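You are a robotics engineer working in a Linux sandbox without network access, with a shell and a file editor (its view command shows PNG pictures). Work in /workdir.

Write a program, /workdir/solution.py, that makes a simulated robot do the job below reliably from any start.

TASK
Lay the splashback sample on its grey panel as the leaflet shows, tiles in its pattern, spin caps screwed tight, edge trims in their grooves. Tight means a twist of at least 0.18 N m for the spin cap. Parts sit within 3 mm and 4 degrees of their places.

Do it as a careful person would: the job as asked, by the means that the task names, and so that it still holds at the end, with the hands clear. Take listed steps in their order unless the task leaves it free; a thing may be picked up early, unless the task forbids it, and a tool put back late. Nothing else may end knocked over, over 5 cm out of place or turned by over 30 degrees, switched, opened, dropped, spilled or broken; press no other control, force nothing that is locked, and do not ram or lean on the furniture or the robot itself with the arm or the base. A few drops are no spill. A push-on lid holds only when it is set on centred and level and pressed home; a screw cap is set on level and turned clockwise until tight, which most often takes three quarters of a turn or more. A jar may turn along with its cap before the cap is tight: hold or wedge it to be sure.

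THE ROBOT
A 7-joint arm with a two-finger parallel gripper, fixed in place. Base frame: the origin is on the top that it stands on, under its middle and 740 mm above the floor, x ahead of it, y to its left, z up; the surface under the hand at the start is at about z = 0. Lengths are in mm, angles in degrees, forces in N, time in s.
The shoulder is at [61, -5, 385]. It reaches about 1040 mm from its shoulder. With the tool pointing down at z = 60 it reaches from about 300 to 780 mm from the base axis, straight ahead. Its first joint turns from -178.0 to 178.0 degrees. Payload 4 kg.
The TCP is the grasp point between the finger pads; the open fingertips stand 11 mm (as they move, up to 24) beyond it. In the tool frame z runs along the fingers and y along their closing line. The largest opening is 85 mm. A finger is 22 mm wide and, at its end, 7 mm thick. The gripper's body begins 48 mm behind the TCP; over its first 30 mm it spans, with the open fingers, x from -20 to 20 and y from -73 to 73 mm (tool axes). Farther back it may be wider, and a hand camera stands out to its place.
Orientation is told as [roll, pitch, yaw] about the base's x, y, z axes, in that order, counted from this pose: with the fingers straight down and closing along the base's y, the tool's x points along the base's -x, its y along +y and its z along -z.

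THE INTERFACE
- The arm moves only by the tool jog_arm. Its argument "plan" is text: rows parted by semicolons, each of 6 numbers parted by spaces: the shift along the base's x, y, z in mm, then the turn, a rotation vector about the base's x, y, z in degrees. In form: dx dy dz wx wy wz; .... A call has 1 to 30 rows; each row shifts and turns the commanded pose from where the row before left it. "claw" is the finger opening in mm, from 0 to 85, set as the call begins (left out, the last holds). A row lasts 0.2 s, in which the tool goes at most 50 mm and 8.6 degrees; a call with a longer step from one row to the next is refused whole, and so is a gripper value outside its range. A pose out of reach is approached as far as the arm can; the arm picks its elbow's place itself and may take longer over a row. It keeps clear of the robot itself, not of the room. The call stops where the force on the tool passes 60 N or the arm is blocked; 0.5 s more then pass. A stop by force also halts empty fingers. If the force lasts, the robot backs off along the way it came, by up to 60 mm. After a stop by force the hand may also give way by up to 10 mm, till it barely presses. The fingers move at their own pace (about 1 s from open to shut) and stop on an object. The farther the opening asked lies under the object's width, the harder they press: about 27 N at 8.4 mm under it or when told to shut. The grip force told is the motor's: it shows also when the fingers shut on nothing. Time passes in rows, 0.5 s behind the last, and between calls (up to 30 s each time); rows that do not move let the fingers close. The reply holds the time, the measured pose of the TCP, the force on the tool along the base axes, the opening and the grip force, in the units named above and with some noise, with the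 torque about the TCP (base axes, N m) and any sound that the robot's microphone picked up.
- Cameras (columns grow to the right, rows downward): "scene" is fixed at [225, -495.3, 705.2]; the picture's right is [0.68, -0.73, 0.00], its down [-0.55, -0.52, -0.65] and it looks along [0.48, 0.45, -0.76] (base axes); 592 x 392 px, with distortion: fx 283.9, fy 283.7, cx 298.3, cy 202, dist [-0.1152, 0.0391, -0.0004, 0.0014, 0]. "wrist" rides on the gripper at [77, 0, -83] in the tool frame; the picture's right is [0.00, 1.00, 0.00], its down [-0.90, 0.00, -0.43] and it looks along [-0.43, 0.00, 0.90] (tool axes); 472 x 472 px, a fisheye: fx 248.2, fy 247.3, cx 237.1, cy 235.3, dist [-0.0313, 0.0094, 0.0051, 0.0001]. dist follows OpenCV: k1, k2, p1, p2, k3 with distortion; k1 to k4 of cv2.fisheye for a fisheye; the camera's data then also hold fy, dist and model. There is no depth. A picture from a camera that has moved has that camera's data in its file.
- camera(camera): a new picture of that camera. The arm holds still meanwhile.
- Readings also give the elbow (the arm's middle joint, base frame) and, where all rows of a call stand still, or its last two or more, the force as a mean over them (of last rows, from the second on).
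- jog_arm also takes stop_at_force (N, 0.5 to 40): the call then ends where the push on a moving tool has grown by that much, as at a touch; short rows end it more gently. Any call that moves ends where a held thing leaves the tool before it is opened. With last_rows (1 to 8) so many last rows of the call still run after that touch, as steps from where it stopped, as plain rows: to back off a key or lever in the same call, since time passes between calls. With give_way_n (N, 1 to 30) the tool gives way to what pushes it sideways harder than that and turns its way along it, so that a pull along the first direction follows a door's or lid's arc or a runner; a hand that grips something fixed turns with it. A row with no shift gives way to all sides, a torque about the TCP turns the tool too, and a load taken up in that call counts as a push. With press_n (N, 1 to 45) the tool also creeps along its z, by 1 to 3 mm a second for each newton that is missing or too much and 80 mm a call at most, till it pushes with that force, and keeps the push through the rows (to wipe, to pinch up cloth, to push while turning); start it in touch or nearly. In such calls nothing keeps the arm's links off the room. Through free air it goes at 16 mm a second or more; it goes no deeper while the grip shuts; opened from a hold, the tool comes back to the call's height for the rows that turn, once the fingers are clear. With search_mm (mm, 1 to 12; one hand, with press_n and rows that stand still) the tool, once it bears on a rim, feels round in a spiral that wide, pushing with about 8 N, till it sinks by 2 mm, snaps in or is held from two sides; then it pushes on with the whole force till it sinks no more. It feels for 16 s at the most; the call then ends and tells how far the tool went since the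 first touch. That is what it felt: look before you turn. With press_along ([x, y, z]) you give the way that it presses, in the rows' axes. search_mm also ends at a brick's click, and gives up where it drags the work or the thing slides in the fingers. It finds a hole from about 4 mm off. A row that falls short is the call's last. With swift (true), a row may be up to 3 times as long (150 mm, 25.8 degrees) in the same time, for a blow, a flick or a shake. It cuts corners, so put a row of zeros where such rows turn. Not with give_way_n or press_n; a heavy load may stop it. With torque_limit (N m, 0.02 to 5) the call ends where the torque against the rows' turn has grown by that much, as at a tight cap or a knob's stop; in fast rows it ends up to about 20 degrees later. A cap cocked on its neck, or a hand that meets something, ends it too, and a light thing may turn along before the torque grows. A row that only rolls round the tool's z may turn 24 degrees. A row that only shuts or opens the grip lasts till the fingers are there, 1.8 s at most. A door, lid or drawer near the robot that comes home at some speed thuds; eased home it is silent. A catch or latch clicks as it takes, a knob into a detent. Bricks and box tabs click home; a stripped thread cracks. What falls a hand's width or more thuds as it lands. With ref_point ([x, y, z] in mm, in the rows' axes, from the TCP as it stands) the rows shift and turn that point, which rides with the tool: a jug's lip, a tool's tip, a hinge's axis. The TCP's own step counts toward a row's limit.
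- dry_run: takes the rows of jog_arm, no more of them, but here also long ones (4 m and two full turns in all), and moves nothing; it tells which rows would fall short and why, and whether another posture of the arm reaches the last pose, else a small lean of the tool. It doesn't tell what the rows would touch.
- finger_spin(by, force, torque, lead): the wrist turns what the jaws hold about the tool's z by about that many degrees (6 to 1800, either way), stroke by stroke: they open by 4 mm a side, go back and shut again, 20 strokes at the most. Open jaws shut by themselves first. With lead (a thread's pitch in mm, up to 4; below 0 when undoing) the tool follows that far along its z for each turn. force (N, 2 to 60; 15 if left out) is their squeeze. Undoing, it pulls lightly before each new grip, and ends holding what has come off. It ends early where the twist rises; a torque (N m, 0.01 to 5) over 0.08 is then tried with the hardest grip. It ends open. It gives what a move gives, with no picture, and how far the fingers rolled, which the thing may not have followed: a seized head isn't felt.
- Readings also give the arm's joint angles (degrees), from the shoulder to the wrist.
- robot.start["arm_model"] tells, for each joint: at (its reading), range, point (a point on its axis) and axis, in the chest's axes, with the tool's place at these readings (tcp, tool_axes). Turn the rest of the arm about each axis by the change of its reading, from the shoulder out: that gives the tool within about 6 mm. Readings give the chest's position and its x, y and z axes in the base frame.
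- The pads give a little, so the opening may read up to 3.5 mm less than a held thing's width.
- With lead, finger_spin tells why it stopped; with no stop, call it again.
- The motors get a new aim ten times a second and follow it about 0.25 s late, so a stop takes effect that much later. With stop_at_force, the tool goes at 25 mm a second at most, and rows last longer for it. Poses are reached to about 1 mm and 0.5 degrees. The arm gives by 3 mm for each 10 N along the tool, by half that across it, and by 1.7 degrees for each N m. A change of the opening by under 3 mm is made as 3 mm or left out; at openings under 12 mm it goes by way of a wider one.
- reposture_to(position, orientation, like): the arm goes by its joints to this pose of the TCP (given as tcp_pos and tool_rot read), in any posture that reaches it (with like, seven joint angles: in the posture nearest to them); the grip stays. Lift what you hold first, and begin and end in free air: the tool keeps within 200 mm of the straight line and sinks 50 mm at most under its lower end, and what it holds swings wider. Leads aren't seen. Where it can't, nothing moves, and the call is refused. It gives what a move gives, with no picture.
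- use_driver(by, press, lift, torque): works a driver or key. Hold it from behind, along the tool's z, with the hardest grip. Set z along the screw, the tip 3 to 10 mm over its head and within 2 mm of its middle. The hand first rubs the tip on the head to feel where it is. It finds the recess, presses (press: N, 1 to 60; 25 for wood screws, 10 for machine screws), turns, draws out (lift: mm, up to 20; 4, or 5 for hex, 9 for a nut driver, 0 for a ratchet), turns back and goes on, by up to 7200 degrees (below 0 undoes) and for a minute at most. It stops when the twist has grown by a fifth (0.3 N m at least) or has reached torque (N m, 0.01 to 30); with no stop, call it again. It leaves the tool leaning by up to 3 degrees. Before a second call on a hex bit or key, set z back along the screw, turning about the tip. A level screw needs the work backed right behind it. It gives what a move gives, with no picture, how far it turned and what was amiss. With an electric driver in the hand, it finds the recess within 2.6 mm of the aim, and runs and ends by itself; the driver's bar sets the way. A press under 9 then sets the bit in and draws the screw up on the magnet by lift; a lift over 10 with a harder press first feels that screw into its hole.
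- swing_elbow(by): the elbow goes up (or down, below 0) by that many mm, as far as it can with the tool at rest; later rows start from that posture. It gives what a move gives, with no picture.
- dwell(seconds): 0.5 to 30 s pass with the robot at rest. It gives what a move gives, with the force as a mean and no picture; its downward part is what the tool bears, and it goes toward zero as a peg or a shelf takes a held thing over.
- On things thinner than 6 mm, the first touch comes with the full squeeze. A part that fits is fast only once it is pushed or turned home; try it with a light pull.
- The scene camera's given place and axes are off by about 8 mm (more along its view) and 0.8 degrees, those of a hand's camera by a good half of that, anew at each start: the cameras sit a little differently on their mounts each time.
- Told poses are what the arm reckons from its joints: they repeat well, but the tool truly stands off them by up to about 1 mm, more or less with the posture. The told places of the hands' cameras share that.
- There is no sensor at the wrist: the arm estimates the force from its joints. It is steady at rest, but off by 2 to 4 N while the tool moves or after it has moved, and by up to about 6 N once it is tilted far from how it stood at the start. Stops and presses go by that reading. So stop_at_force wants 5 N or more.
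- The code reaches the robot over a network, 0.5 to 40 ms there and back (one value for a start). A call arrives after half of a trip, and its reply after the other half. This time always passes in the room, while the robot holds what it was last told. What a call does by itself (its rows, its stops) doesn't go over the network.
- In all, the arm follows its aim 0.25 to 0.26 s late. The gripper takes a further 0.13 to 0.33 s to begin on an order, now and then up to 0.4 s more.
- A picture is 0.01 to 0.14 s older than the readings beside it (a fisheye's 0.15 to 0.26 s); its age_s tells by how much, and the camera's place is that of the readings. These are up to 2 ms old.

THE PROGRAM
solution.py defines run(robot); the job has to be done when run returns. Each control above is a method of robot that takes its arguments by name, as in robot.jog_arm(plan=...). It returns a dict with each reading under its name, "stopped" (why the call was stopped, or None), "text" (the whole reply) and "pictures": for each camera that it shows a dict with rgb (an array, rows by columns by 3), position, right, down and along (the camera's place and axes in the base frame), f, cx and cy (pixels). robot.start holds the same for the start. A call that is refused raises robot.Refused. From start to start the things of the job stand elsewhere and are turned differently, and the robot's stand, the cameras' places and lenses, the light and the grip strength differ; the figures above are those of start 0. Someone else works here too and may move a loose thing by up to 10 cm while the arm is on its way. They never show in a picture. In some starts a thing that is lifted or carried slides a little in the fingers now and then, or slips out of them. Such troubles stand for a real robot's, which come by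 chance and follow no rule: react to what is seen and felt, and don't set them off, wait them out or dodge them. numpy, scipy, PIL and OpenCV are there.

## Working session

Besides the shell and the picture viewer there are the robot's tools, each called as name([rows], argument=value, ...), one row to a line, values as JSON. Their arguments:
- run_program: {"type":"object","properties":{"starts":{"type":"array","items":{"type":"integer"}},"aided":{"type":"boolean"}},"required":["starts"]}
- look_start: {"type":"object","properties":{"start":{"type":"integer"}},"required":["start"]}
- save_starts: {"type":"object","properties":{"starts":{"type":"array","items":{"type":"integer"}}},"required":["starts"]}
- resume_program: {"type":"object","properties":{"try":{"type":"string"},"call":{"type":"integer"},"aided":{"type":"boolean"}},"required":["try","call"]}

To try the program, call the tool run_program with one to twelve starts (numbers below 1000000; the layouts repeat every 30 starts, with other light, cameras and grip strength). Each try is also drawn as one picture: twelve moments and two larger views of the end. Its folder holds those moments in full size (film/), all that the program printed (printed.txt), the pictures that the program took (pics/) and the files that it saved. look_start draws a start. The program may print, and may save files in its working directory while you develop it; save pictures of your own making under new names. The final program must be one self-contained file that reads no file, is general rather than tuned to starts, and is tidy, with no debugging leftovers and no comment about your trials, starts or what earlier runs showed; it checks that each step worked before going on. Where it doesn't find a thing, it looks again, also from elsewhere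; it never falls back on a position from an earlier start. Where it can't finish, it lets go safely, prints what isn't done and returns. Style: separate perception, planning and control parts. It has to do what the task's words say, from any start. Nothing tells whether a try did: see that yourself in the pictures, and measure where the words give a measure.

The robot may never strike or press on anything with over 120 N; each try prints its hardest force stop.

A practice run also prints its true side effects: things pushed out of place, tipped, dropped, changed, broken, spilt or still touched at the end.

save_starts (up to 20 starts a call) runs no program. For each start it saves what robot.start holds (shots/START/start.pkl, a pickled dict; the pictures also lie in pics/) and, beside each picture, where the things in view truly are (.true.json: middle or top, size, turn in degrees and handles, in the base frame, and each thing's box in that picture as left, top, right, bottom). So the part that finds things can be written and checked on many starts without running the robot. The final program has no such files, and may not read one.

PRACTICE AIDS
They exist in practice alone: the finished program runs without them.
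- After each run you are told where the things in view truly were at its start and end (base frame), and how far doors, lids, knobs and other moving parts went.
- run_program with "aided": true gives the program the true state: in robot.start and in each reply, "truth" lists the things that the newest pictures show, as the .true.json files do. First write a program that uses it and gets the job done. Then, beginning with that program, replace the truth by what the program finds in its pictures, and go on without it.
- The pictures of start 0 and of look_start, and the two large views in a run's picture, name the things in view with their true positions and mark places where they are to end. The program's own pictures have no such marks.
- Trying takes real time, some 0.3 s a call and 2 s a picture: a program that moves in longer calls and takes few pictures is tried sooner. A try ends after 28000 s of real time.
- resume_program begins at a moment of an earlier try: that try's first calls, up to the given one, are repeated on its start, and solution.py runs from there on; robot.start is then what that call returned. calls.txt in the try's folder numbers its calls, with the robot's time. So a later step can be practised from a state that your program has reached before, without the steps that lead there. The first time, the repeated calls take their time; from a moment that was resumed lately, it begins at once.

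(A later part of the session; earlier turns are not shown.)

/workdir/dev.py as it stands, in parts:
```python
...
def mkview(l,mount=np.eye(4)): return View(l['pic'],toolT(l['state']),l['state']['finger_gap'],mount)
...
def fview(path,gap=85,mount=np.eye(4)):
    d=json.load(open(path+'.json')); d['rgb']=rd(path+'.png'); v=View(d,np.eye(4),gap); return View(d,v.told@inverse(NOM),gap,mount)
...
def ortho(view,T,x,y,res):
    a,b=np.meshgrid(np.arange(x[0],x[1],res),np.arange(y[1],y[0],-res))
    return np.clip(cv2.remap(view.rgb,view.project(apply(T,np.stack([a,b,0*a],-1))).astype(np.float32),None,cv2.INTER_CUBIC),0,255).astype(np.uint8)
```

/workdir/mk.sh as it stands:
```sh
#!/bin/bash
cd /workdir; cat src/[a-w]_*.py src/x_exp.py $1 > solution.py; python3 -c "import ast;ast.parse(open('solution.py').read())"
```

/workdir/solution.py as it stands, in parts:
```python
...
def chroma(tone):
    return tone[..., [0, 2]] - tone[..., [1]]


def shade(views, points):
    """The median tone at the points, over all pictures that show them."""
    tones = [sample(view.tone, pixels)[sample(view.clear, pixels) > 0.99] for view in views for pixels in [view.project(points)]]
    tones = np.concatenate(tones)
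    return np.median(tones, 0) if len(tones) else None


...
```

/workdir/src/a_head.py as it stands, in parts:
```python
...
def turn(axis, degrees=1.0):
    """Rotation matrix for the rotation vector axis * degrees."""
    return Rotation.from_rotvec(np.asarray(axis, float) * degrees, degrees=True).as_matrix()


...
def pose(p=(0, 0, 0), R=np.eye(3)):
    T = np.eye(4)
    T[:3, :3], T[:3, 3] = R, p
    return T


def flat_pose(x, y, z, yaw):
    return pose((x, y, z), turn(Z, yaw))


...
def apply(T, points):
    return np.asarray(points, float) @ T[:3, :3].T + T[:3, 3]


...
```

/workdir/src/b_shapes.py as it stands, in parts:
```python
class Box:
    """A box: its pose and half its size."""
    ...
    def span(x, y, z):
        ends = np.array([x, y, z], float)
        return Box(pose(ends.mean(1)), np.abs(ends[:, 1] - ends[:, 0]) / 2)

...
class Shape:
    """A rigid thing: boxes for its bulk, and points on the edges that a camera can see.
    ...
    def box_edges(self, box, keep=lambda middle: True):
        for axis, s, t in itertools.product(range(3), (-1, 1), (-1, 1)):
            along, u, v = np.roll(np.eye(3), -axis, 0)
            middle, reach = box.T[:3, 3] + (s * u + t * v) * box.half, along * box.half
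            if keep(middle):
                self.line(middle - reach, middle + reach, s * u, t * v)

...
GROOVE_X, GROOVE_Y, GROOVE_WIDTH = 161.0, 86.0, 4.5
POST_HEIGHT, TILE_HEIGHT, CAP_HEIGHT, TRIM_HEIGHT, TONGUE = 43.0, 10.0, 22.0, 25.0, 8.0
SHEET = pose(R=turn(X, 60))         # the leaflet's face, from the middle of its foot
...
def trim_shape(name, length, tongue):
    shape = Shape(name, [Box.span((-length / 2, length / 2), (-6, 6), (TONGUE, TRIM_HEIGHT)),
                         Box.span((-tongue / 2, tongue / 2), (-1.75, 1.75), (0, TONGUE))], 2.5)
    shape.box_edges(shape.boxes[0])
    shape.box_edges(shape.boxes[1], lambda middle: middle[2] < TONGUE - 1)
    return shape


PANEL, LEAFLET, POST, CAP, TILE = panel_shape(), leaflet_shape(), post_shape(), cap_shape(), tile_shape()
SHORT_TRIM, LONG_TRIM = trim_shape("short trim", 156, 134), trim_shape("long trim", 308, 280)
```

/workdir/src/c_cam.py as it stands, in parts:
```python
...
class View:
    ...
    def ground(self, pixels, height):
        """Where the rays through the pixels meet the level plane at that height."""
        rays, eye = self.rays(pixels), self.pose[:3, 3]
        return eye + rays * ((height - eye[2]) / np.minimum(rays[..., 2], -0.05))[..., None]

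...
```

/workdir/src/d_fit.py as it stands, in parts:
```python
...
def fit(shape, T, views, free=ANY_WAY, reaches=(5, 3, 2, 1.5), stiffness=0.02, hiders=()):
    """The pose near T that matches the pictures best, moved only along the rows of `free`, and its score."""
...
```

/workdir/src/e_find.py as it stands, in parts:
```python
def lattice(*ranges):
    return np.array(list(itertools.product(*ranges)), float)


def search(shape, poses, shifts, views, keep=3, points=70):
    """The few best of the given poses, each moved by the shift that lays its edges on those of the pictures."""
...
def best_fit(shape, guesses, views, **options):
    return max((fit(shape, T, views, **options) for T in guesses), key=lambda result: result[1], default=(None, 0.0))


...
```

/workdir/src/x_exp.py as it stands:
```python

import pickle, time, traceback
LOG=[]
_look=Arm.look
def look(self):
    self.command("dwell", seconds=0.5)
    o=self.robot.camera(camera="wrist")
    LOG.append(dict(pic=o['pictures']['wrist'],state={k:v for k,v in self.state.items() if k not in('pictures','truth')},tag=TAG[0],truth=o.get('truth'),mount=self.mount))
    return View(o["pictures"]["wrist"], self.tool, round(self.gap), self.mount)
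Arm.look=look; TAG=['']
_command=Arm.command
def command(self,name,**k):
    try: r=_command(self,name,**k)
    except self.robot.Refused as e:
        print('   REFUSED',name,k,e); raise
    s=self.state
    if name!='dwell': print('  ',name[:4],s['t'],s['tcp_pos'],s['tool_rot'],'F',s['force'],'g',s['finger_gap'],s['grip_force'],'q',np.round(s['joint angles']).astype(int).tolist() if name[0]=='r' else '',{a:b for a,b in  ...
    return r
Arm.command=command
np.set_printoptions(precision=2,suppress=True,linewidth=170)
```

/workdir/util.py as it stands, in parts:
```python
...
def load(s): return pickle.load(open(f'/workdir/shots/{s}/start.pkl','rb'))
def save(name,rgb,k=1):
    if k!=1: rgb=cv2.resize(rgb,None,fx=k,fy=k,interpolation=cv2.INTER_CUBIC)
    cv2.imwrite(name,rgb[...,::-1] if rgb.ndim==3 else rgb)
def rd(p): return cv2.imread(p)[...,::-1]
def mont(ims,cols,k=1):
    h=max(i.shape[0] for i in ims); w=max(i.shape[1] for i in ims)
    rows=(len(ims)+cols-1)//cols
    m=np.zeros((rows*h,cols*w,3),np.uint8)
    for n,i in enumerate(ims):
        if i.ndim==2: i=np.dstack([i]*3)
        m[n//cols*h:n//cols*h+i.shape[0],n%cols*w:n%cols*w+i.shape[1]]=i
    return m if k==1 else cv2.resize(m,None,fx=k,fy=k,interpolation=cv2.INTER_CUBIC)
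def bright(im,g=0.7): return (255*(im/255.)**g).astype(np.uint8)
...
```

run_program(starts=[1,20,26])

```text
start 1: the program ran to its end; ended at 132 s after 67 calls; force stops 0; side effects: none; picture: runs/008_start1/film.png
truly, at the start (base frame, mm): cement backer panel middle [259.0, 126.0, 12.0], turned -90.0 degrees; green splashback tile middle [208.0, 592.0, 11.0], turned 76.0 degrees; cream splashback tile middle [212.0, 445.0, 14.0], turned 0.0 degrees; blue splashback tile middle [212.0, 362.0, 14.0], turned 0.0 degrees; cream splashback tile middle [325.0, 445.0, 14.0], turned 0.0 degrees; blue splashback tile middle [325.0, 362.0, 14.0], turned 0.0 degrees; green splashback tile middle [325.0, 528.0, 14.0], turned 0.0 degrees; blue splashback tile middle [438.0, 362.0, 14.0], turned 0.0 degrees; green splashback tile middle [444.0, 548.0, 14.0], turned 114.0 degrees; cream splashback tile middle [438.0, 445.0, 14.0], turned 0.0 degrees; spacer post middle [43.0, -148.0, 22.0], turned -1.0 degrees; spacer post middle [345.0, -141.0, 31.0], turned -98.0 degrees; spacer post middle [496.0, -159.0, 31.0], turned -98.0 degrees; spacer post middle [451.0, -184.0, 31.0], turned -87.0 degrees; short edge trim middle [220.0, -246.0, 21.0], turned -7.0 degrees; short edge trim middle [483.0, -251.0, 15.0], turned -171.0 degrees
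truly, at the end (base frame, mm): cement backer panel middle [259.0, 126.0, 12.0], turned -90.0 degrees; green splashback tile middle [208.0, 592.0, 11.0], turned 76.0 degrees; cream splashback tile middle [212.0, 445.0, 14.0], turned 0.0 degrees; blue splashback tile middle [212.0, 362.0, 14.0], turned 0.0 degrees; cream splashback tile middle [325.0, 445.0, 14.0], turned 0.0 degrees; blue splashback tile middle [325.0, 362.0, 14.0], turned 0.0 degrees; green splashback tile middle [325.0, 528.0, 14.0], turned 0.0 degrees; blue splashback tile middle [438.0, 362.0, 14.0], turned 0.0 degrees; green splashback tile middle [444.0, 548.0, 14.0], turned 114.0 degrees; cream splashback tile middle [438.0, 445.0, 14.0], turned 0.0 degrees; spacer post middle [43.0, -148.0, 22.0], turned -1.0 degrees; spacer post middle [345.0, -141.0, 31.0], turned -98.0 degrees; spacer post middle [496.0, -159.0, 31.0], turned -98.0 degrees; spacer post middle [451.0, -184.0, 31.0], turned -87.0 degrees; short edge trim middle [220.0, -246.0, 21.0], turned -7.0 degrees; short edge trim middle [483.0, -251.0, 15.0], turned -171.0 degrees
7 [ 1.59  1.5  -1.74 -0.1   0.82  0.12] [258.29 126.19  24.  ] -89.86197889907733
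   repo 50.0 [92.8, 444.0, 187.2] [0.2, 0.1, 119.6] F [-0.3, -1.3, -0.2] g 85.2 0.0 q [86, 34, 1, 104, -1, 42, -145]  
   repo 53.3 [382.5, 502.6, 186.6] [0.2, 0.2, 89.6] F [-1.7, 0.3, 0.7] g 85.2 0.1 q [58, 51, 2, 69, -2, 61, -146]  
   repo 57.0 [344.5, 642.5, 186.5] [0.0, 0.1, 119.7] F [0.8, -1.6, 0.7] g 85.2 0.1 q [66, 69, 0, 29, 0, 82, -126]  
   repo 60.3 [94.4, 614.0, 187.7] [-0.1, 0.1, 119.6] F [0.8, 0.1, 1.4] g 85.2 0.1 q [87, 53, 1, 64, 0, 63, -147]  
   repo 76.1 [50.7, 334.9, 187.1] [-0.1, -0.1, 89.3] F [1.2, -1.2, 0.1] g 85.2 0.0 q [53, 37, -55, 124, 46, 43, 130]  
   repo 79.9 [266.1, 298.9, 254.3] [0.2, 0.0, 45.1] F [-1.6, 0.0, 1.0] g 85.2 0.1 q [7, 42, -75, 114, 46, 62, 122]  
   repo 82.4 [237.6, 141.0, 293.4] [4.5, 4.7, 23.0] F [1.7, -0.1, 0.7] g 85.2 0.1 q [-33, 45, -106, 128, 39, 71, 110]  
   REFUSED reposture_to {'position': [175.42460871249182, 1.0360609387818158, 297.95197770452575], 'orientation': [0.00023850798051238003, -0.006249931273142805, -0.47827467884321734], 'like': [-74.36651324014547, 48.21524859131069, -135.91574721716142, 142.67421222236783, 32.00751507000646, 78.1646162708873, 99.42583539894467]} it found no way there; nothing moved
   repo 86.2 [296.7, -1.2, 220.0] [-20.0, 2.5, -108.8] F [2.2, 0.5, -1.3] g 85.2 0.1 q [-47, 34, -54, 122, 20, 56, 51]  
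   repo 89.7 [251.9, -311.4, 225.7] [0.2, 0.0, 115.1] F [2.0, -0.6, 0.3] g 85.2 0.1 q [-58, 22, 0, 117, 0, 41, -6]  
   repo 93.4 [-84.6, -253.7, 245.4] [7.9, 5.9, -17.4] F [1.7, -2.5, 0.9] g 85.2 0.0 q [-72, 22, 53, 123, -13, 50, -65]  
   repo 97.0 [-189.3, -49.6, 297.1] [-0.1, 0.1, -150.7] F [1.3, -0.9, 0.0] g 85.2 0.1 q [-89, 23, 104, 129, -26, 59, -123]  
   repo 101.0 [-199.0, -347.3, 252.7] [-0.1, -0.1, -119.8] F [-0.1, 0.6, -0.8] g 85.2 0.1 q [-90, 35, 56, 104, -33, 59, -141]  
   repo 103.5 [65.8, -350.3, 187.5] [0.0, -0.2, -90.5] F [0.4, -0.3, 0.6] g 85.2 0.0 q [-49, 35, 56, 124, -44, 44, -136]  
   repo 107.3 [177.0, -220.1, 187.2] [-0.3, 0.1, -90.5] F [1.5, -1.6, 0.4] g 85.2 0.1 q [-6, 40, 83, 141, -56, 49, -140]  
   repo 110.6 [245.1, -401.1, 186.3] [-0.1, 0.2, -90.3] F [1.5, 0.4, 0.5] g 85.2 0.0 q [-22, 57, 77, 106, -60, 70, -151]  
   repo 127.5 [444.6, -402.5, 187.0] [0.0, -0.1, -90.7] F [-0.3, -0.4, -0.5] g 85.2 0.0 q [-36, 46, 18, 80, -16, 56, 147]  
   repo 130.6 [406.2, -241.7, 187.3] [0.1, -0.1, -90.2] F [1.5, -2.5, 0.6] g 85.2 0.0 q [-19, 33, 23, 110, -19, 41, 143]

start 20: the program ran to its end; ended at 103 s after 62 calls; force stops 0; side effects: none; picture: runs/008_start20/film.png
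truly, at the start (base frame, mm): cement backer panel middle [335.0, 165.0, 12.0], turned -90.0 degrees; green splashback tile middle [213.0, 577.0, 14.0], turned 10.0 degrees; cream splashback tile middle [271.0, 509.0, 14.0], turned 5.0 degrees; blue splashback tile middle [227.0, 420.0, 14.0], turned 5.0 degrees; cream splashback tile middle [384.0, 518.0, 14.0], turned 5.0 degrees; blue splashback tile middle [391.0, 435.0, 14.0], turned 5.0 degrees; green splashback tile middle [377.0, 601.0, 14.0], turned 5.0 degrees; blue splashback tile middle [503.0, 445.0, 14.0], turned 5.0 degrees; green splashback tile middle [490.0, 610.0, 14.0], turned 5.0 degrees; cream splashback tile middle [496.0, 527.0, 14.0], turned 5.0 degrees; spacer post middle [165.0, -74.0, 10.0], turned 105.0 degrees; spacer post middle [305.0, -132.0, 31.0], turned -171.0 degrees; spacer post middle [384.0, -129.0, 31.0], turned -72.0 degrees; spacer post middle [402.0, -65.0, 31.0], turned 117.0 degrees; short edge trim middle [252.0, -187.0, 15.0], turned -7.0 degrees; short edge trim middle [425.0, -171.0, 23.0], turned 0.0 degrees
truly, at the end (base frame, mm): cement backer panel middle [335.0, 165.0, 12.0], turned -90.0 degrees; green splashback tile middle [213.0, 577.0, 14.0], turned 10.0 degrees; cream splashback tile middle [271.0, 509.0, 14.0], turned 5.0 degrees; blue splashback tile middle [227.0, 420.0, 14.0], turned 5.0 degrees; cream splashback tile middle [384.0, 518.0, 14.0], turned 5.0 degrees; blue splashback tile middle [391.0, 435.0, 14.0], turned 5.0 degrees; green splashback tile middle [377.0, 601.0, 14.0], turned 5.0 degrees; blue splashback tile middle [503.0, 445.0, 14.0], turned 5.0 degrees; green splashback tile middle [490.0, 610.0, 14.0], turned 5.0 degrees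; cream splashback tile middle [496.0, 527.0, 14.0], turned 5.0 degrees; spacer post middle [165.0, -74.0, 10.0], turned 105.0 degrees; spacer post middle [305.0, -132.0, 31.0], turned -171.0 degrees; spacer post middle [384.0, -129.0, 31.0], turned -72.0 degrees; spacer post middle [402.0, -65.0, 31.0], turned 117.0 degrees; short edge trim middle [252.0, -187.0, 15.0], turned -7.0 degrees; short edge trim middle [425.0, -171.0, 23.0], turned 0.0 degrees
 24. ] leaflet 0.6083672950188719 [496.   162.62  -0.  ] -89.51087954811898 {(-1, -1): 'green', (-1, 0): 'cream', (-1, 1): 'blue', (0, -1): 'cream', (0, 0): 'blue', (0, 1): 'green', (1, -1): 'blue', (1, 0): 'green', (1, 1): 'cream'}
   repo 26.8 [335.1, 22.1, 110.9] [-0.1, 0.1, -89.6] F [-1.0, -1.5, 0.7] g 85.2 0.1 q [-40, 62, -70, 137, 83, 57, 0]  
   repo 32.1 [309.7, 99.9, 110.8] [0.2, -0.1, -139.6] F [0.1, -1.4, 1.0] g 85.2 0.1 q [-23, 62, -70, 138, 84, 57, -68]  
   repo 36.6 [277.7, 159.2, 110.7] [0.1, 0.1, -179.6] F [-1.3, -0.5, 1.2] g 85.2 0.1 q [-8, 62, -70, 138, 84, 56, -123]  
   repo 39.9 [231.1, 174.4, 109.8] [-0.1, -0.1, 163.1] F [-0.3, -0.7, -0.4] g 85.2 0.1 q [14, 44, -44, 143, 86, 28, -151]  
   repo 42.5 [245.5, 248.8, 110.5] [0.0, 0.1, 140.6] F [-0.8, -1.6, 1.4] g 85.2 0.1 q [37, 38, -22, 132, 48, 18, -141]  
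   repo 46.8 [334.0, 296.5, 110.8] [0.1, -0.1, 90.3] F [0.5, -1.1, 0.2] g 85.2 0.0 q [48, 40, 1, 115, -2, 25, -135]  
cal 0.8275438452218663 [-2.21  3.04 -2.88  0.24 -0.67  0.33] [334.28 164.64  24.  ] -90.22420948260446
   repo 50.2 [134.1, 475.9, 186.5] [-0.2, 0.2, 120.3] F [-0.3, -1.7, -0.1] g 85.2 0.1 q [81, 38, 0, 97, 0, 45, -141]  
   repo 54.0 [423.0, 539.2, 186.6] [0.0, 0.1, 90.3] F [-1.2, -1.4, 0.8] g 85.2 0.0 q [57, 58, 2, 53, -1, 69, -145]  
   repo 57.0 [385.7, 628.7, 186.9] [0.1, 0.2, 90.2] F [0.4, -0.8, -1.3] g 85.2 0.1 q [65, 70, 15, 26, -14, 85, -149]  
   repo 60.0 [132.8, 645.5, 187.4] [-0.2, 0.0, 120.3] F [-0.1, -0.8, -0.1] g 85.2 0.1 q [84, 58, 0, 53, 0, 69, -143]  
   repo 76.1 [94.0, 366.0, 186.9] [0.0, 0.1, 90.4] F [-0.1, -1.2, 0.7] g 85.2 0.1 q [49, 39, -53, 118, 45, 46, 142]  
   repo 81.1 [231.1, 158.8, 187.6] [0.0, -0.2, 0.6] F [-0.3, -1.4, 0.8] g 85.2 0.1 q [-4, 30, -62, 141, 51, 35, 80]  
   repo 85.4 [326.4, -86.3, 187.4] [0.2, -0.1, -44.3] F [0.1, -0.4, 1.3] g 85.2 0.1 q [-61, 33, -58, 133, 48, 38, 102]  
   repo 88.6 [119.6, -317.7, 187.2] [0.1, 0.2, -89.6] F [0.4, -0.5, -0.1] g 85.2 0.0 q [-118, 35, -53, 126, 45, 41, 124]  
   repo 92.4 [229.0, -187.0, 187.4] [-0.1, 0.1, -89.5] F [-1.2, -0.3, 0.3] g 85.2 0.1 q [-93, 31, -60, 138, 49, 36, 84]  
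   repo 95.7 [301.2, -366.2, 187.0] [0.3, 0.0, -89.4] F [-0.8, 0.1, 0.7] g 85.2 0.1 q [-86, 43, -45, 105, 39, 49, 112]  
   repo 98.8 [500.7, -364.3, 186.4] [0.0, 0.3, -89.4] F [0.6, -1.5, 0.7] g 85.2 0.0 q [-58, 53, -36, 75, 32, 62, 108]  
   repo 101.8 [459.2, -204.9, 187.0] [0.2, -0.1, -89.5] F [0.3, -2.6, 1.3] g 85.2 0.0 q [-55, 43, -44, 103, 38, 50, 84]

start 26: the program ran to its end; ended at 121 s after 61 calls; force stops 0; side effects: none; picture: runs/008_start26/film.png
truly, at the start (base frame, mm): cement backer panel middle [360.0, 43.0, 12.0], turned -43.0 degrees; green splashback tile middle [28.0, 298.0, 14.0], turned 120.0 degrees; cream splashback tile middle [118.0, 252.0, 14.0], turned 45.0 degrees; blue splashback tile middle [177.0, 194.0, 14.0], turned 45.0 degrees; cream splashback tile middle [198.0, 332.0, 14.0], turned 45.0 degrees; blue splashback tile middle [262.0, 291.0, 14.0], turned -119.0 degrees; green splashback tile middle [93.0, 392.0, 14.0], turned -96.0 degrees; blue splashback tile middle [373.0, 398.0, 14.0], turned 52.0 degrees; green splashback tile middle [173.0, 474.0, 14.0], turned -32.0 degrees; cream splashback tile middle [278.0, 412.0, 14.0], turned 45.0 degrees; spacer post middle [564.0, -198.0, 31.0], turned -49.0 degrees; spacer post middle [600.0, -5.0, 10.0], turned 51.0 degrees; spacer post middle [762.0, 8.0, 31.0], turned 58.0 degrees; spacer post middle [823.0, -98.0, 31.0], turned -18.0 degrees; short edge trim middle [677.0, -223.0, 23.0], turned 41.0 degrees; short edge trim middle [723.0, -123.0, 23.0], turned 41.0 degrees
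truly, at the end (base frame, mm): cement backer panel middle [360.0, 43.0, 12.0], turned -43.0 degrees; green splashback tile middle [28.0, 298.0, 14.0], turned 120.0 degrees; cream splashback tile middle [118.0, 252.0, 14.0], turned 45.0 degrees; blue splashback tile middle [177.0, 194.0, 14.0], turned 45.0 degrees; cream splashback tile middle [198.0, 332.0, 14.0], turned 45.0 degrees; blue splashback tile middle [262.0, 291.0, 14.0], turned -119.0 degrees; green splashback tile middle [93.0, 392.0, 14.0], turned -96.0 degrees; blue splashback tile middle [373.0, 398.0, 14.0], turned 52.0 degrees; green splashback tile middle [173.0, 474.0, 14.0], turned -32.0 degrees; cream splashback tile middle [278.0, 412.0, 14.0], turned 45.0 degrees; spacer post middle [564.0, -198.0, 31.0], turned -49.0 degrees; spacer post middle [600.0, -5.0, 10.0], turned 51.0 degrees; spacer post middle [762.0, 8.0, 31.0], turned 58.0 degrees; spacer post middle [823.0, -98.0, 31.0], turned -18.0 degrees; short edge trim middle [677.0, -223.0, 23.0], turned 41.0 degrees; short edge trim middle [723.0, -123.0, 23.0], turned 41.0 degrees
 -92.7] F [2.2, 1.7, 0.6] g 85.1 0.0 q [-46, 45, -43, 131, 68, 32, 35]  
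   repo 33.8 [318.3, 1.8, 110.5] [0.2, -0.2, -132.7] F [1.5, -2.4, -1.5] g 85.1 0.0 q [-30, 43, -42, 141, 81, 28, -36]  
   repo 37.6 [207.9, 34.9, 142.4] [1.4, -20.0, -173.0] F [0.4, -0.7, -1.5] g 85.1 0.0 q [-21, 41, -46, 140, 42, 38, -55]  
   repo 42.5 [232.3, 128.8, 128.1] [17.5, -9.6, 135.9] F [0.7, -0.8, -0.7] g 85.1 0.0 q [0, 46, -44, 130, 36, 40, -115]  
cal 0.7635748074934314 [ 0.81  0.01 -0.84  0.21  0.21  0.16] [360.34  42.41  24.  ] -43.01372593871033
   repo 46.2 [167.2, 187.7, 148.4] [14.3, 2.2, 137.3] F [0.9, -0.3, -0.7] g 85.1 0.1 q [41, 32, -23, 134, 20, 32, -124]  
   REFUSED reposture_to {'position': [81.4945001015501, 259.87330346214685, 187.0000255385748], 'orientation': [-0.0041361244806947745, -0.005821367958449192, 134.92829328488514], 'like': [84.98117910046038, 18.481910531677972, -1.0028894567514442e-14, 137.62961499298976, 3.927021176277866e-15, 23.888474475332256, -130.05796493490604]} it found no way there; nothing moved
   repo 47.9 [70.8, 231.6, 181.7] [18.1, 8.3, 136.2] F [1.1, 1.7, -0.9] g 85.1 0.0 q [60, 32, -29, 126, 12, 46, -143]  
   repo 50.5 [199.7, 406.5, 187.1] [0.3, 0.0, 134.8] F [-1.0, -1.5, -0.7] g 85.1 0.1 q [52, 36, -27, 106, 23, 43, -137]  
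   repo 53.4 [92.2, 512.3, 186.9] [0.2, 0.1, 134.8] F [2.7, -1.5, 0.4] g 85.1 0.0 q [74, 43, -21, 89, 18, 51, -146]  
   repo 69.9 [-80.5, 382.5, 187.2] [0.1, 0.0, 134.9] F [-0.7, -0.2, -1.1] g 85.1 0.1 q [67, 59, -76, 110, 64, 68, 147]  
   repo 78.0 [187.5, 255.3, 199.1] [-9.7, 0.4, -43.2] F [-0.5, 0.8, -0.3] g 85.1 0.0 q [13, 49, -74, 123, 48, 61, 21]  
   repo 84.9 [211.3, 49.9, 211.1] [14.1, -14.4, 133.3] F [0.8, -0.3, -1.7] g 85.1 0.1 q [-40, 39, -72, 136, 32, 54, -103]  
   repo 98.7 [364.2, -254.6, 187.0] [0.2, -0.1, -45.2] F [0.1, 2.1, -2.0] g 85.1 0.1 q [-73, 40, -48, 112, 42, 46, 136]  
   repo 103.5 [582.1, -418.1, 186.8] [0.1, -0.2, -45.1] F [-0.6, 0.1, -0.7] g 85.1 0.0 q [-53, 69, -50, 45, 47, 80, 155]  
   repo 106.7 [568.8, -247.9, 187.3] [0.1, -0.3, -45.1] F [1.7, -1.0, -2.0] g 85.1 0.1 q [-52, 59, -55, 77, 49, 68, 128]  
   repo 110.3 [681.4, -298.0, 186.3] [0.1, 0.1, -45.1] F [1.5, -0.5, -1.7] g 85.1 0.1 q [-37, 71, -49, 36, 46, 84, 146]  
   repo 115.3 [743.6, -193.1, 187.7] [-0.1, 0.0, -105.0] F [-0.9, 0.5, -0.4] g 85.1 0.1 q [-23, 75, -47, 23, 45, 89, 81]  
   repo 119.6 [745.7, -99.7, 187.6] [0.1, -0.1, -44.9] F [-0.1, -1.1, -1.5] g 85.1 0.1 q [-19, 71, -47, 34, 44, 84, 129]
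```

```bash
cd /workdir && ls runs && cut -c1-200 runs/*_start1/printed.txt | tail -45
```

```text
002_start1
004_start0
005_start0
006_start5
007_start5
008_start1
008_start20
008_start26
   jog_ 1.5 [542.2, 150.2, 341.2] [0.1, -0.1, 0.0] F [0.1, -0.8, -1.0] g 85.2 0.2 q   
   repo 6.9 [420.8, 67.3, 348.5] [-4.3, 5.0, -91.2] F [-0.5, -1.4, 0.3] g 85.2 0.2 q [-43, 33, -75, 100, 26, 74, 51]  
   repo 12.4 [293.8, -0.7, 347.4] [0.0, 0.0, -179.7] F [1.3, 0.6, -0.4] g 85.2 0.1 q [-81, 31, -111, 122, 30, 72, -42]  
panel 0.7809893887553987 (array([260.2 , 134.59,  24.  ]), np.float64(-90.07608112110024))
   repo 16.9 [253.9, 204.6, 317.0] [-0.1, -0.2, -179.8] F [-0.7, -4.0, 0.9] g 85.2 0.1 q [-21, 21, -84, 120, 24, 60, -75]  
   repo 21.0 [253.8, 44.9, 317.1] [0.1, -0.2, 179.8] F [-0.7, 0.6, 1.5] g 85.2 0.2 q [-72, 31, -114, 131, 31, 67, -60]  
panel 0.7178269185303818 [259.74 133.87  24.  ] leaflet 0.6478157303986484 [449.05 124.55   0.  ] -90.47218250742071 {(-1, -1): 'green', (-1, 0): 'cream', (-1, 1): 'blue', (0, -1): 'cream', (0, 0): 'b
   repo 26.3 [325.8, 21.3, 111.0] [0.2, 0.1, -90.1] F [-1.0, -1.0, 0.4] g 85.2 0.1 q [-41, 63, -71, 139, 84, 58, -2]  
   repo 31.6 [302.6, 116.8, 110.5] [0.3, 0.0, -139.8] F [0.6, -1.1, -0.8] g 85.2 0.1 q [-19, 62, -70, 138, 84, 57, -73]  
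   repo 36.2 [263.2, 170.2, 110.9] [0.2, 0.2, 179.8] F [0.2, -0.3, -1.3] g 85.2 0.0 q [-4, 62, -70, 139, 84, 57, -128]  
   repo 39.6 [212.9, 187.3, 110.1] [-0.2, 0.2, 162.6] F [1.2, -2.3, 0.7] g 85.2 0.1 q [19, 44, -44, 144, 88, 29, -159]  
   repo 42.4 [219.8, 273.9, 110.8] [-0.1, 0.1, 140.0] F [-0.2, -0.7, -0.5] g 85.2 0.1 q [43, 38, -22, 131, 47, 19, -147]  
   repo 46.6 [259.9, 271.2, 111.3] [0.1, 0.2, 90.1] F [-0.3, -1.1, -1.0] g 85.2 0.0 q [54, 36, 2, 127, -3, 16, -140]  
cal 0.8483234132607147 [ 1.59  1.5  -1.74 -0.1   0.82  0.12] [258.29 126.19  24.  ] -89.86197889907733
   repo 50.0 [92.8, 444.0, 187.2] [0.2, 0.1, 119.6] F [-0.3, -1.3, -0.2] g 85.2 0.0 q [86, 34, 1, 104, -1, 42, -145]  
   repo 53.3 [382.5, 502.6, 186.6] [0.2, 0.2, 89.6] F [-1.7, 0.3, 0.7] g 85.2 0.1 q [58, 51, 2, 69, -2, 61, -146]  
   repo 57.0 [344.5, 642.5, 186.5] [0.0, 0.1, 119.7] F [0.8, -1.6, 0.7] g 85.2 0.1 q [66, 69, 0, 29, 0, 82, -126]  
   repo 60.3 [94.4, 614.0, 187.7] [-0.1, 0.1, 119.6] F [0.8, 0.1, 1.4] g 85.2 0.1 q [87, 53, 1, 64, 0, 63, -147]  
   repo 76.1 [50.7, 334.9, 187.1] [-0.1, -0.1, 89.3] F [1.2, -1.2, 0.1] g 85.2 0.0 q [53, 37, -55, 124, 46, 43, 130]  
   repo 79.9 [266.1, 298.9, 254.3] [0.2, 0.0, 45.1] F [-1.6, 0.0, 1.0] g 85.2 0.1 q [7, 42, -75, 114, 46, 62, 122]  
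   repo 82.4 [237.6, 141.0, 293.4] [4.5, 4.7, 23.0] F [1.7, -0.1, 0.7] g 85.2 0.1 q [-33, 45, -106, 128, 39, 71, 110]  
   REFUSED reposture_to {'position': [175.42460871249182, 1.0360609387818158, 297.95197770452575], 'orientation': [0.00023850798051238003, -0.006249931273142805, -0.47827467884321734], 'like': [-74.36
   repo 86.2 [296.7, -1.2, 220.0] [-20.0, 2.5, -108.8] F [2.2, 0.5, -1.3] g 85.2 0.1 q [-47, 34, -54, 122, 20, 56, 51]  
   repo 89.7 [251.9, -311.4, 225.7] [0.2, 0.0, 115.1] F [2.0, -0.6, 0.3] g 85.2 0.1 q [-58, 22, 0, 117, 0, 41, -6]  
   repo 93.4 [-84.6, -253.7, 245.4] [7.9, 5.9, -17.4] F [1.7, -2.5, 0.9] g 85.2 0.0 q [-72, 22, 53, 123, -13, 50, -65]  
   repo 97.0 [-189.3, -49.6, 297.1] [-0.1, 0.1, -150.7] F [1.3, -0.9, 0.0] g 85.2 0.1 q [-89, 23, 104, 129, -26, 59, -123]  
   repo 101.0 [-199.0, -347.3, 252.7] [-0.1, -0.1, -119.8] F [-0.1, 0.6, -0.8] g 85.2 0.1 q [-90, 35, 56, 104, -33, 59, -141]  
   repo 103.5 [65.8, -350.3, 187.5] [0.0, -0.2, -90.5] F [0.4, -0.3, 0.6] g 85.2 0.0 q [-49, 35, 56, 124, -44, 44, -136]  
   repo 107.3 [177.0, -220.1, 187.2] [-0.3, 0.1, -90.5] F [1.5, -1.6, 0.4] g 85.2 0.1 q [-6, 40, 83, 141, -56, 49, -140]  
   repo 110.6 [245.1, -401.1, 186.3] [-0.1, 0.2, -90.3] F [1.5, 0.4, 0.5] g 85.2 0.0 q [-22, 57, 77, 106, -60, 70, -151]  
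   repo 127.5 [444.6, -402.5, 187.0] [0.0, -0.1, -90.7] F [-0.3, -0.4, -0.5] g 85.2 0.0 q [-36, 46, 18, 80, -16, 56, 147]  
   repo 130.6 [406.2, -241.7, 187.3] [0.1, -0.1, -90.2] F [1.5, -2.5, 0.6] g 85.2 0.0 q [-19, 33, 23, 110, -19, 41, 143]  
```

```bash
cd /workdir && cat >> dev.py <<'E'
def getrun(s,run=None):
    d=sorted(glob.glob(f'/workdir/runs/{run or "*"}_start{s}/log.pkl'))[-1]; R=pickle.load(open(d,'rb'))
    R['views']=[mkview(l,R.get('mount',l.get('mount',np.eye(4)))) for l in R['log']]
    for v,l in zip(R['views'],R['log']): v.tag=l['tag']
    return R
def truth(s):
    out={}
    for c in ('scene','wrist'):
        for t in json.load(open(f'/workdir/shots/{s%30}/pics/000_{c}.true.json'))['things']: out[(t['name'],tuple(t['centre']))]=t
    return list(out.values())
E
python3 -c "
from dev import *
R=getrun(20)
save('v/a.png',mont([bright(v.rgb.astype(np.uint8))[:340] for v in R['views'] if v.tag=='survey'],4))
"
```

```text
(no output)
```

View /workdir/v/a.png

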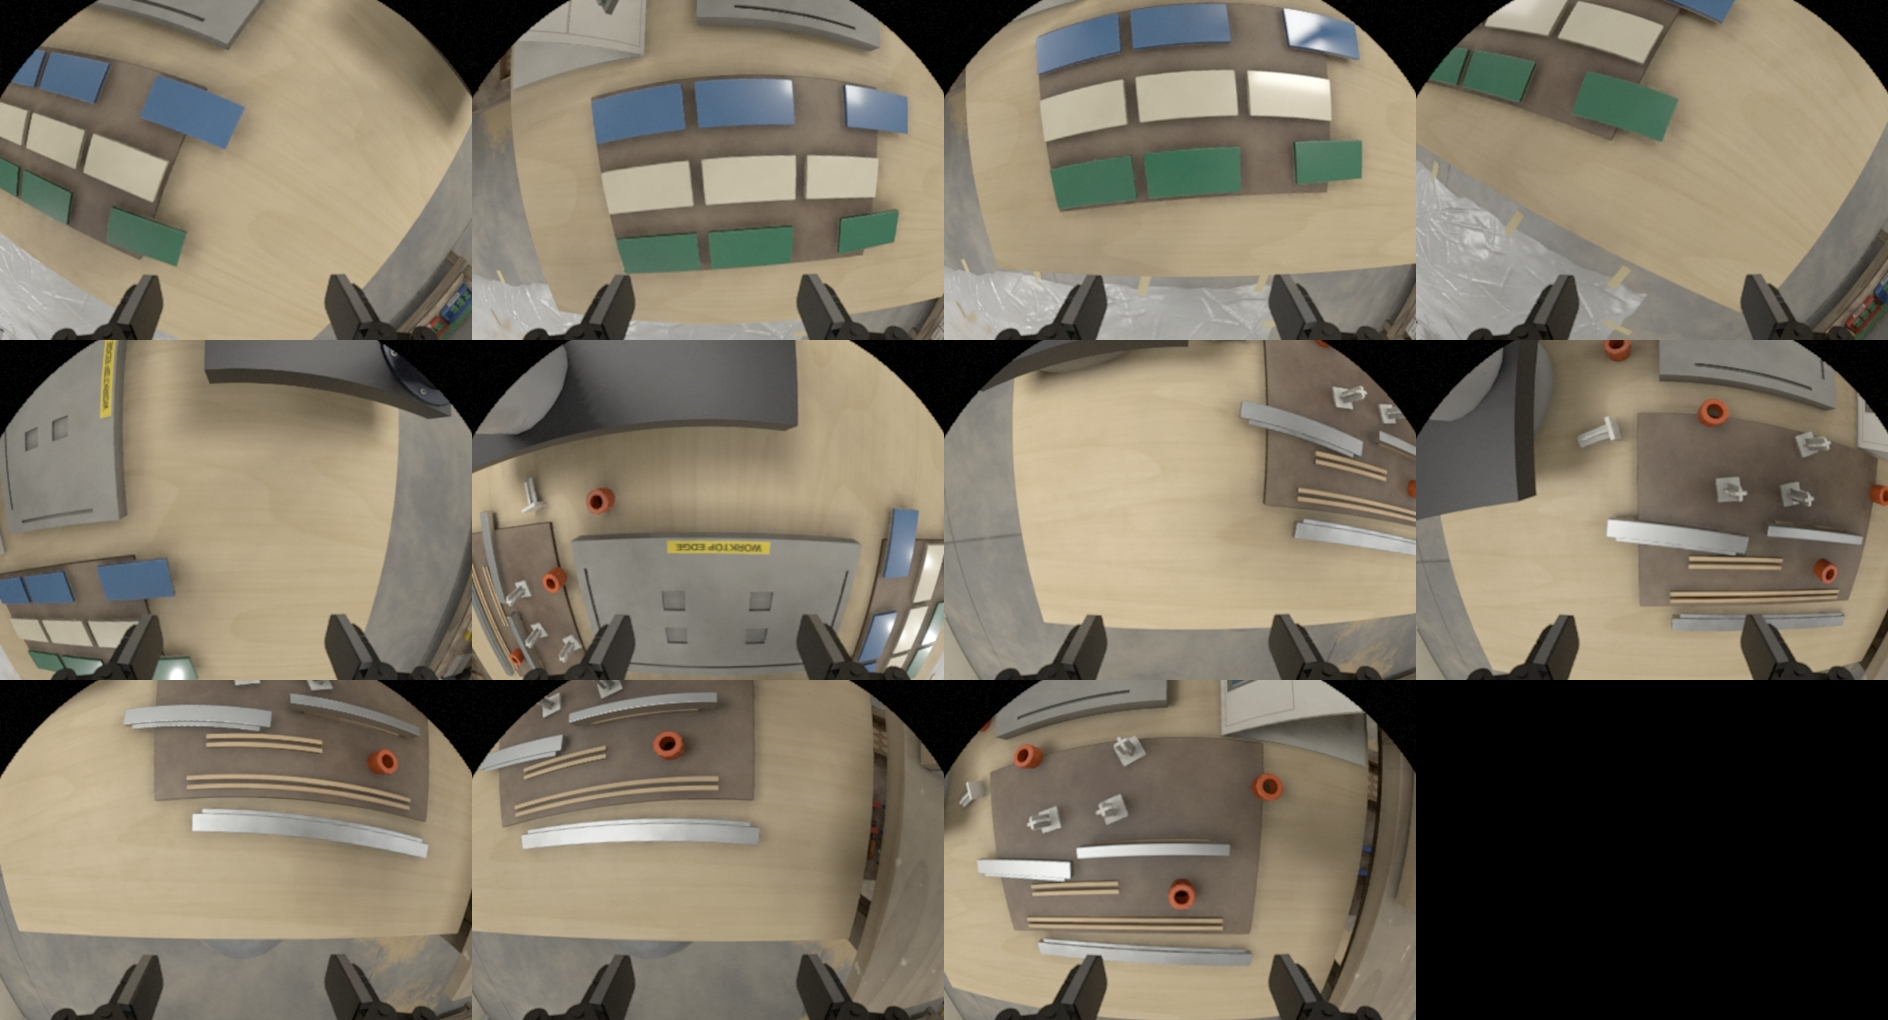

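```bash
cd /workdir && cat > t2.py <<'E'
from dev import *
R=getrun(20); V=[v for v in R['views'] if v.tag=='survey']
def trim(L=156,tl=140,t=8,w=1.75,H=25,W=6):
    s=Shape('t',[Box.span((-L/2,L/2),(-W,W),(t,H)),Box.span((-tl/2,tl/2),(-w,w),(0,t))],1.5); s.box_edges(s.boxes[0]); s.box_edges(s.boxes[1],lambda m:m[2]<t-1); return s
def lying(x,y,z,yaw,side): return flat_pose(x,y,z+6,yaw)@pose(R=turn(X,90*side))@pose((0,0,-12.5))
def near(p,n=3): return sorted(V,key=lambda v:np.hypot(*(v.pose[:2,3]-p[:2])))[:n]
p=V[8].ground(np.array([310.,150]),10); print(p)
ims=[]
for name,p,z,P,rng in [('s',np.array([252,-187]),9,dict(L=156,tl=140,t=8,w=1.75,H=25),dict(tl=range(128,150,2),t=[6,7,7.5,8,8.5,9,10],w=[1.25,1.5,1.75,2,2.25],L=[155,156,157],H=[24,24.5,25,25.5,26])),('l',np.array([375,-298]),0,dict(L=308,tl=290,t=8,w=1.75,H=25),dict(L=range(300,316,1),tl=range(270,300,2),t=[6,7,7.5,8,8.5,9,10],w=[1.25,1.5,1.75,2,2.25],H=[24,24.5,25,25.5,26]))]:
    vs=near(p,4); s=trim(**P)
    T,sc=best_fit(s,search(s,[lying(*p,z,y,k) for y in np.arange(-12,12,1.) for k in (1,-1)],lattice(range(-60,61,4),range(-30,31,2),[0]),vs),vs); print(sc,T[:3,3],T[:3,2])
    for key,r in rng.items():
        ss=[fit(trim(**{**P,key:v}),T,vs)[1] for v in r]; P[key]=r[int(np.argmax(ss))]; print(key,list(r),np.round(ss,3)*100)
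    T,sc=fit(trim(**P),T,vs); print(P,apply(T,[0,0,12.5]))
    for v in vs[:2]: ims.append(ortho(v,T@pose(R=turn(X,90)),(-P['L']/2-5,-P['L']/2+45),(-5,30),0.125)); ims.append(ortho(v,T@pose(R=turn(X,90)),(P['L']/2-45,P['L']/2+5),(-5,30),0.125))
save('v/a.png',mont(ims,4))
E
python3 t2.py
```

```text
[ 375.33 -313.29   10.  ]
0.5131068313752979 [ 250.8  -199.03   15.6 ] [ 0.12  0.99 -0.01]
tl [128, 130, 132, 134, 136, 138, 140, 142, 144, 146, 148] [51.  51.3 51.3 51.8 52.1 51.8 51.3 51.2 51.  50.8 50.7]
t [6, 7, 7.5, 8, 8.5, 9, 10] [61.6 55.9 53.7 52.1 50.4 48.4 49.4]
w [1.25, 1.5, 1.75, 2, 2.25] [60.8 61.1 61.6 62.2 62.5]
L [155, 156, 157] [62.5 62.5 61.8]
H [24, 24.5, 25, 25.5, 26] [52.1 58.  62.5 62.1 59.1]
{'L': 155, 'tl': 136, 't': 6, 'w': 2.25, 'H': 25} [ 252.03 -186.4    14.95]
0.4417346801765298 [ 388.76 -271.14    3.54] [-0.01 -1.    0.06]
L [300, 301, 302, 303, 304, 305, 306, 307, 308, 309, 310, 311, 312, 313, 314, 315] [45.8 45.6 46.  45.9 45.8 45.8 45.8 45.6 45.7 45.7 45.4 45.3 45.3 45.2 45.1 45. ]
tl [270, 272, 274, 276, 278, 280, 282, 284, 286, 288, 290, 292, 294, 296, 298] [46.2 46.1 46.3 46.  45.6 46.2 45.8 45.7 45.9 45.8 46.  45.9 45.9 45.8 45.8]
t [6, 7, 7.5, 8, 8.5, 9, 10] [41.7 40.9 43.3 46.3 48.6 49.  46.4]
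w [1.25, 1.5, 1.75, 2, 2.25] [48.9 49.2 49.  48.7 48.3]
H [24, 24.5, 25, 25.5, 26] [48.9 49.1 49.2 47.9 48.2]
{'L': 302, 'tl': 274, 't': 9, 'w': 1.5, 'H': 25} [ 388.43 -282.25    2.26]
```

View /workdir/v/a.png

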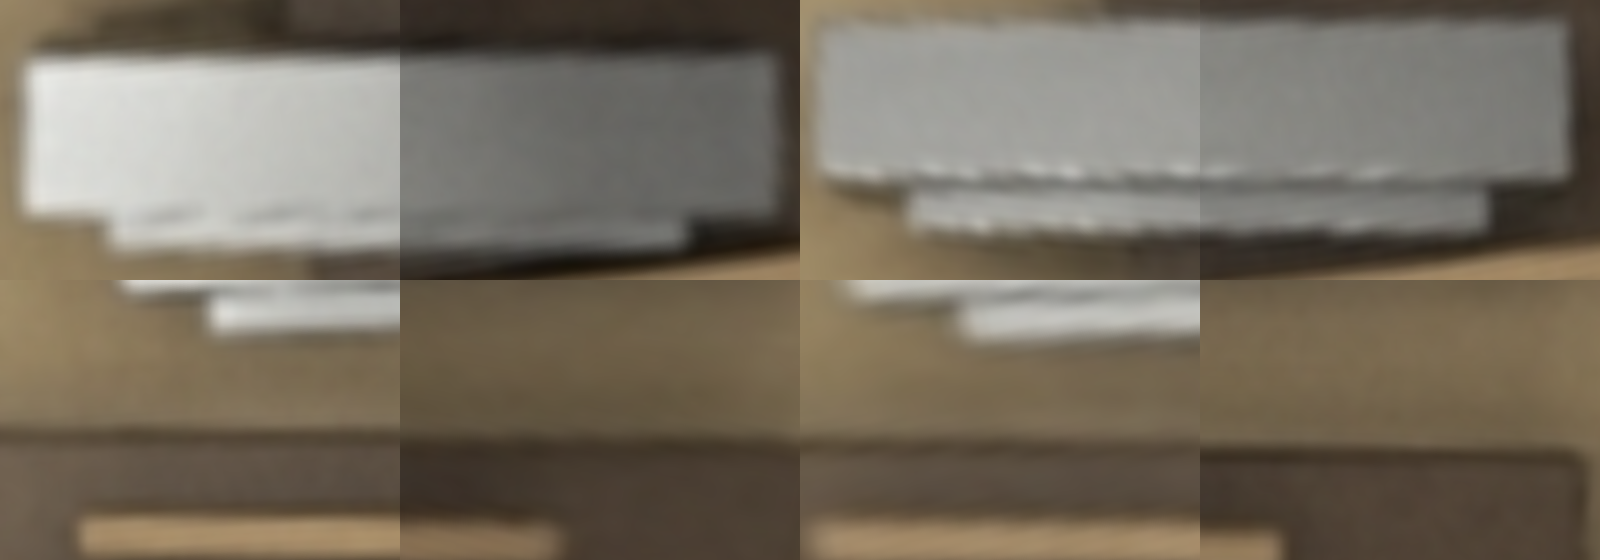

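```bash
cd /workdir && python3 - <<'E'
s=open('t2.py').read()
s=s.replace("dict(L=156,tl=140,t=8,w=1.75,H=25),dict(tl=range(128,150,2),t=[6,7,7.5,8,8.5,9,10]","dict(L=156,tl=135,t=6,w=2,H=25),dict(tl=range(132,138,1),t=[5,5.5,6,6.5,7]")
s=s.replace("np.array([375,-298]),0,dict(L=308,tl=290,t=8,w=1.75,H=25),dict(L=range(300,316,1),tl=range(270,300,2),t=[6,7,7.5,8,8.5,9,10]","np.array([375,-318]),0,dict(L=300,tl=280,t=6,w=2,H=25),dict(L=range(294,312,2),tl=range(274,290,2),t=[5,5.5,6,6.5,7]").replace("range(-30,31,2)","range(-14,15,2)")
open('t2.py','w').write(s)
E
python3 t2.py; python3 -c "
from dev import *
save('v/a.png',rd('v/a.png')[280:],0.6)"
```

```text
[ 375.33 -313.29   10.  ]
0.6186291918085816 [ 250.67 -198.88   14.79] [0.12 0.99 0.02]
tl [132, 133, 134, 135, 136, 137] [61.5 61.6 61.8 61.8 62.1 62.4]
t [5, 5.5, 6, 6.5, 7] [58.5 61.9 62.4 60.4 56.5]
w [1.25, 1.5, 1.75, 2, 2.25] [61.  61.7 61.8 62.4 62.5]
L [155, 156, 157] [62.7 62.5 61.8]
H [24, 24.5, 25, 25.5, 26] [52.5 58.  62.7 62.1 58.9]
{'L': 155, 'tl': 137, 't': 6, 'w': 2.25, 'H': 25} [ 252.   -186.39   14.92]
0.6829240457111179 [ 398.41 -297.34    6.23] [-0.05 -1.   -0.03]
L [294, 296, 298, 300, 302, 304, 306, 308, 310] [65.1 65.6 67.2 68.3 67.3 66.1 64.7 64.1 63.8]
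tl [274, 276, 278, 280, 282, 284, 286, 288] [67.6 67.4 67.9 68.3 68.1 67.5 67.2 67. ]
t [5, 5.5, 6, 6.5, 7] [64.6 66.8 68.3 67.5 64.6]
w [1.25, 1.5, 1.75, 2, 2.25] [66.9 67.  68.  68.3 68.8]
H [24, 24.5, 25, 25.5, 26] [69.7 70.1 68.8 65.7 62.5]
{'L': 300, 'tl': 280, 't': 6, 'w': 2.25, 'H': 24.5} [ 397.78 -310.25    5.76]
```

View /workdir/v/a.png

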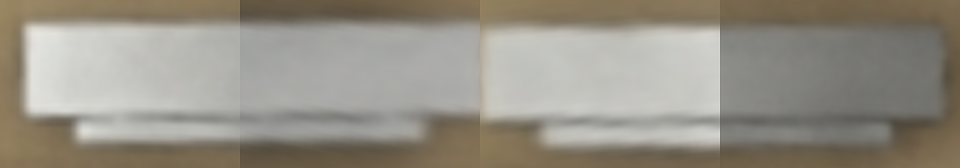

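```bash
cd /workdir && sed -i 's/TRIM_HEIGHT, TONGUE = 43.0, 10.0, 22.0, 25.0, 8.0/TRIM_HEIGHT, TONGUE = 43.0, 10.0, 22.0, 25.0, 6.0/; s/(-1.75, 1.75), (0, TONGUE)/(-2, 2), (0, TONGUE)/; s/trim_shape("short trim", 156, 134), trim_shape("long trim", 308, 280)/trim_shape("short trim", 156, 136), trim_shape("long trim", 300, 280)/' src/b_shapes.py && cat > t2.py <<'E'
from dev import *
C={}
for n in list(range(34))+[60,61]:
    v=fview(f'shots/{n}/pics/000_wrist'); th=json.load(open(f'shots/{n}/pics/000_wrist.true.json'))['things']
    tr=[t for t in truth(n) if 'panel' in t['name']][0]; P=flat_pose(*tr['centre'][:2],24,tr['yaw'])
    g=shade([v],apply(P,lattice(range(-140,141,10),range(-70,71,10),[0])))
    if g is None: continue
    def add(k,pts):
        t=shade([v],pts)
        if t is not None: C.setdefault(k,[]).append(np.r_[chroma(t-g),(t-g)[1]])
    for t in th:
        if 'tile' in t['name']: add(t['name'][:5],np.array(t['centre'])+lattice((-8,0,8),(-8,0,8),[5]))
    add('wood',apply(P,lattice(range(-140,141,10),(-135,-125),[-24])))
    r=chroma(v.tone-g); m=(r[...,0]>0.6)&(v.clear>0)
    if m.sum()>50: C.setdefault('red',[]).append(np.r_[np.median(r[m],0),np.median((v.tone-g)[m][:,1])])
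    C.setdefault('panel',[]).append(np.r_[chroma(g),g[1]])
for k,a in C.items(): print(k,len(a),*[np.percentile(np.array(a)[:,i],(2,15,50,85,98)) for i in range(3)])
R=getrun(20); V=[v for v in R['views'] if v.tag=='survey']
g=shade([v for v in R['views'] if v.tag=='cal'],apply(R['panel'],lattice(range(-140,141,10),range(-70,71,10),[0])))
ims=[]
for i in (1,7,10):
    v=V[i]; c=chroma(cv2.GaussianBlur(v.tone,(0,0),0.8)-g)
    ims.append(np.clip(128+np.dstack([c[...,0]*400,(v.tone[...,1]-g[1])*100,c[...,1]*300]),0,255).astype(np.uint8)[:300])
    ims.append(np.clip(100+(c[...,0]-c[...,1])*300,0,255).astype(np.uint8)[:300])
save('v/a.png',mont(ims[::2]+ims[1::2],3))
E
python3 t2.py
```

```text
cream 62 [0.02 0.03 0.03 0.03 0.04] [-0.1  -0.09 -0.08 -0.07 -0.05] [0.28 0.31 0.38 0.45 0.53]
blue  76 [-0.42 -0.37 -0.35 -0.28 -0.12] [0.22 0.34 0.37 0.38 0.39] [-0.49 -0.41 -0.32 -0.23 -0.09]
green 43 [-0.57 -0.55 -0.45 -0.27 -0.03] [-0.21 -0.2  -0.16 -0.07  0.09] [-0.35 -0.31 -0.2   0.02  0.81]
wood 31 [0.06 0.09 0.1  0.11 0.12] [-0.19 -0.19 -0.17 -0.16 -0.14] [-0.35 -0.12  0.04  0.12  0.2 ]
red 36 [0.7  0.73 0.75 0.78 0.79] [-0.43 -0.39 -0.33 -0.27 -0.19] [-1.07 -0.98 -0.9  -0.73 -0.59]
panel 36 [-0.06 -0.01  0.01  0.03  0.06] [-0.14 -0.11 -0.08 -0.06 -0.04] [4.57 4.75 4.84 5.03 5.13]
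```

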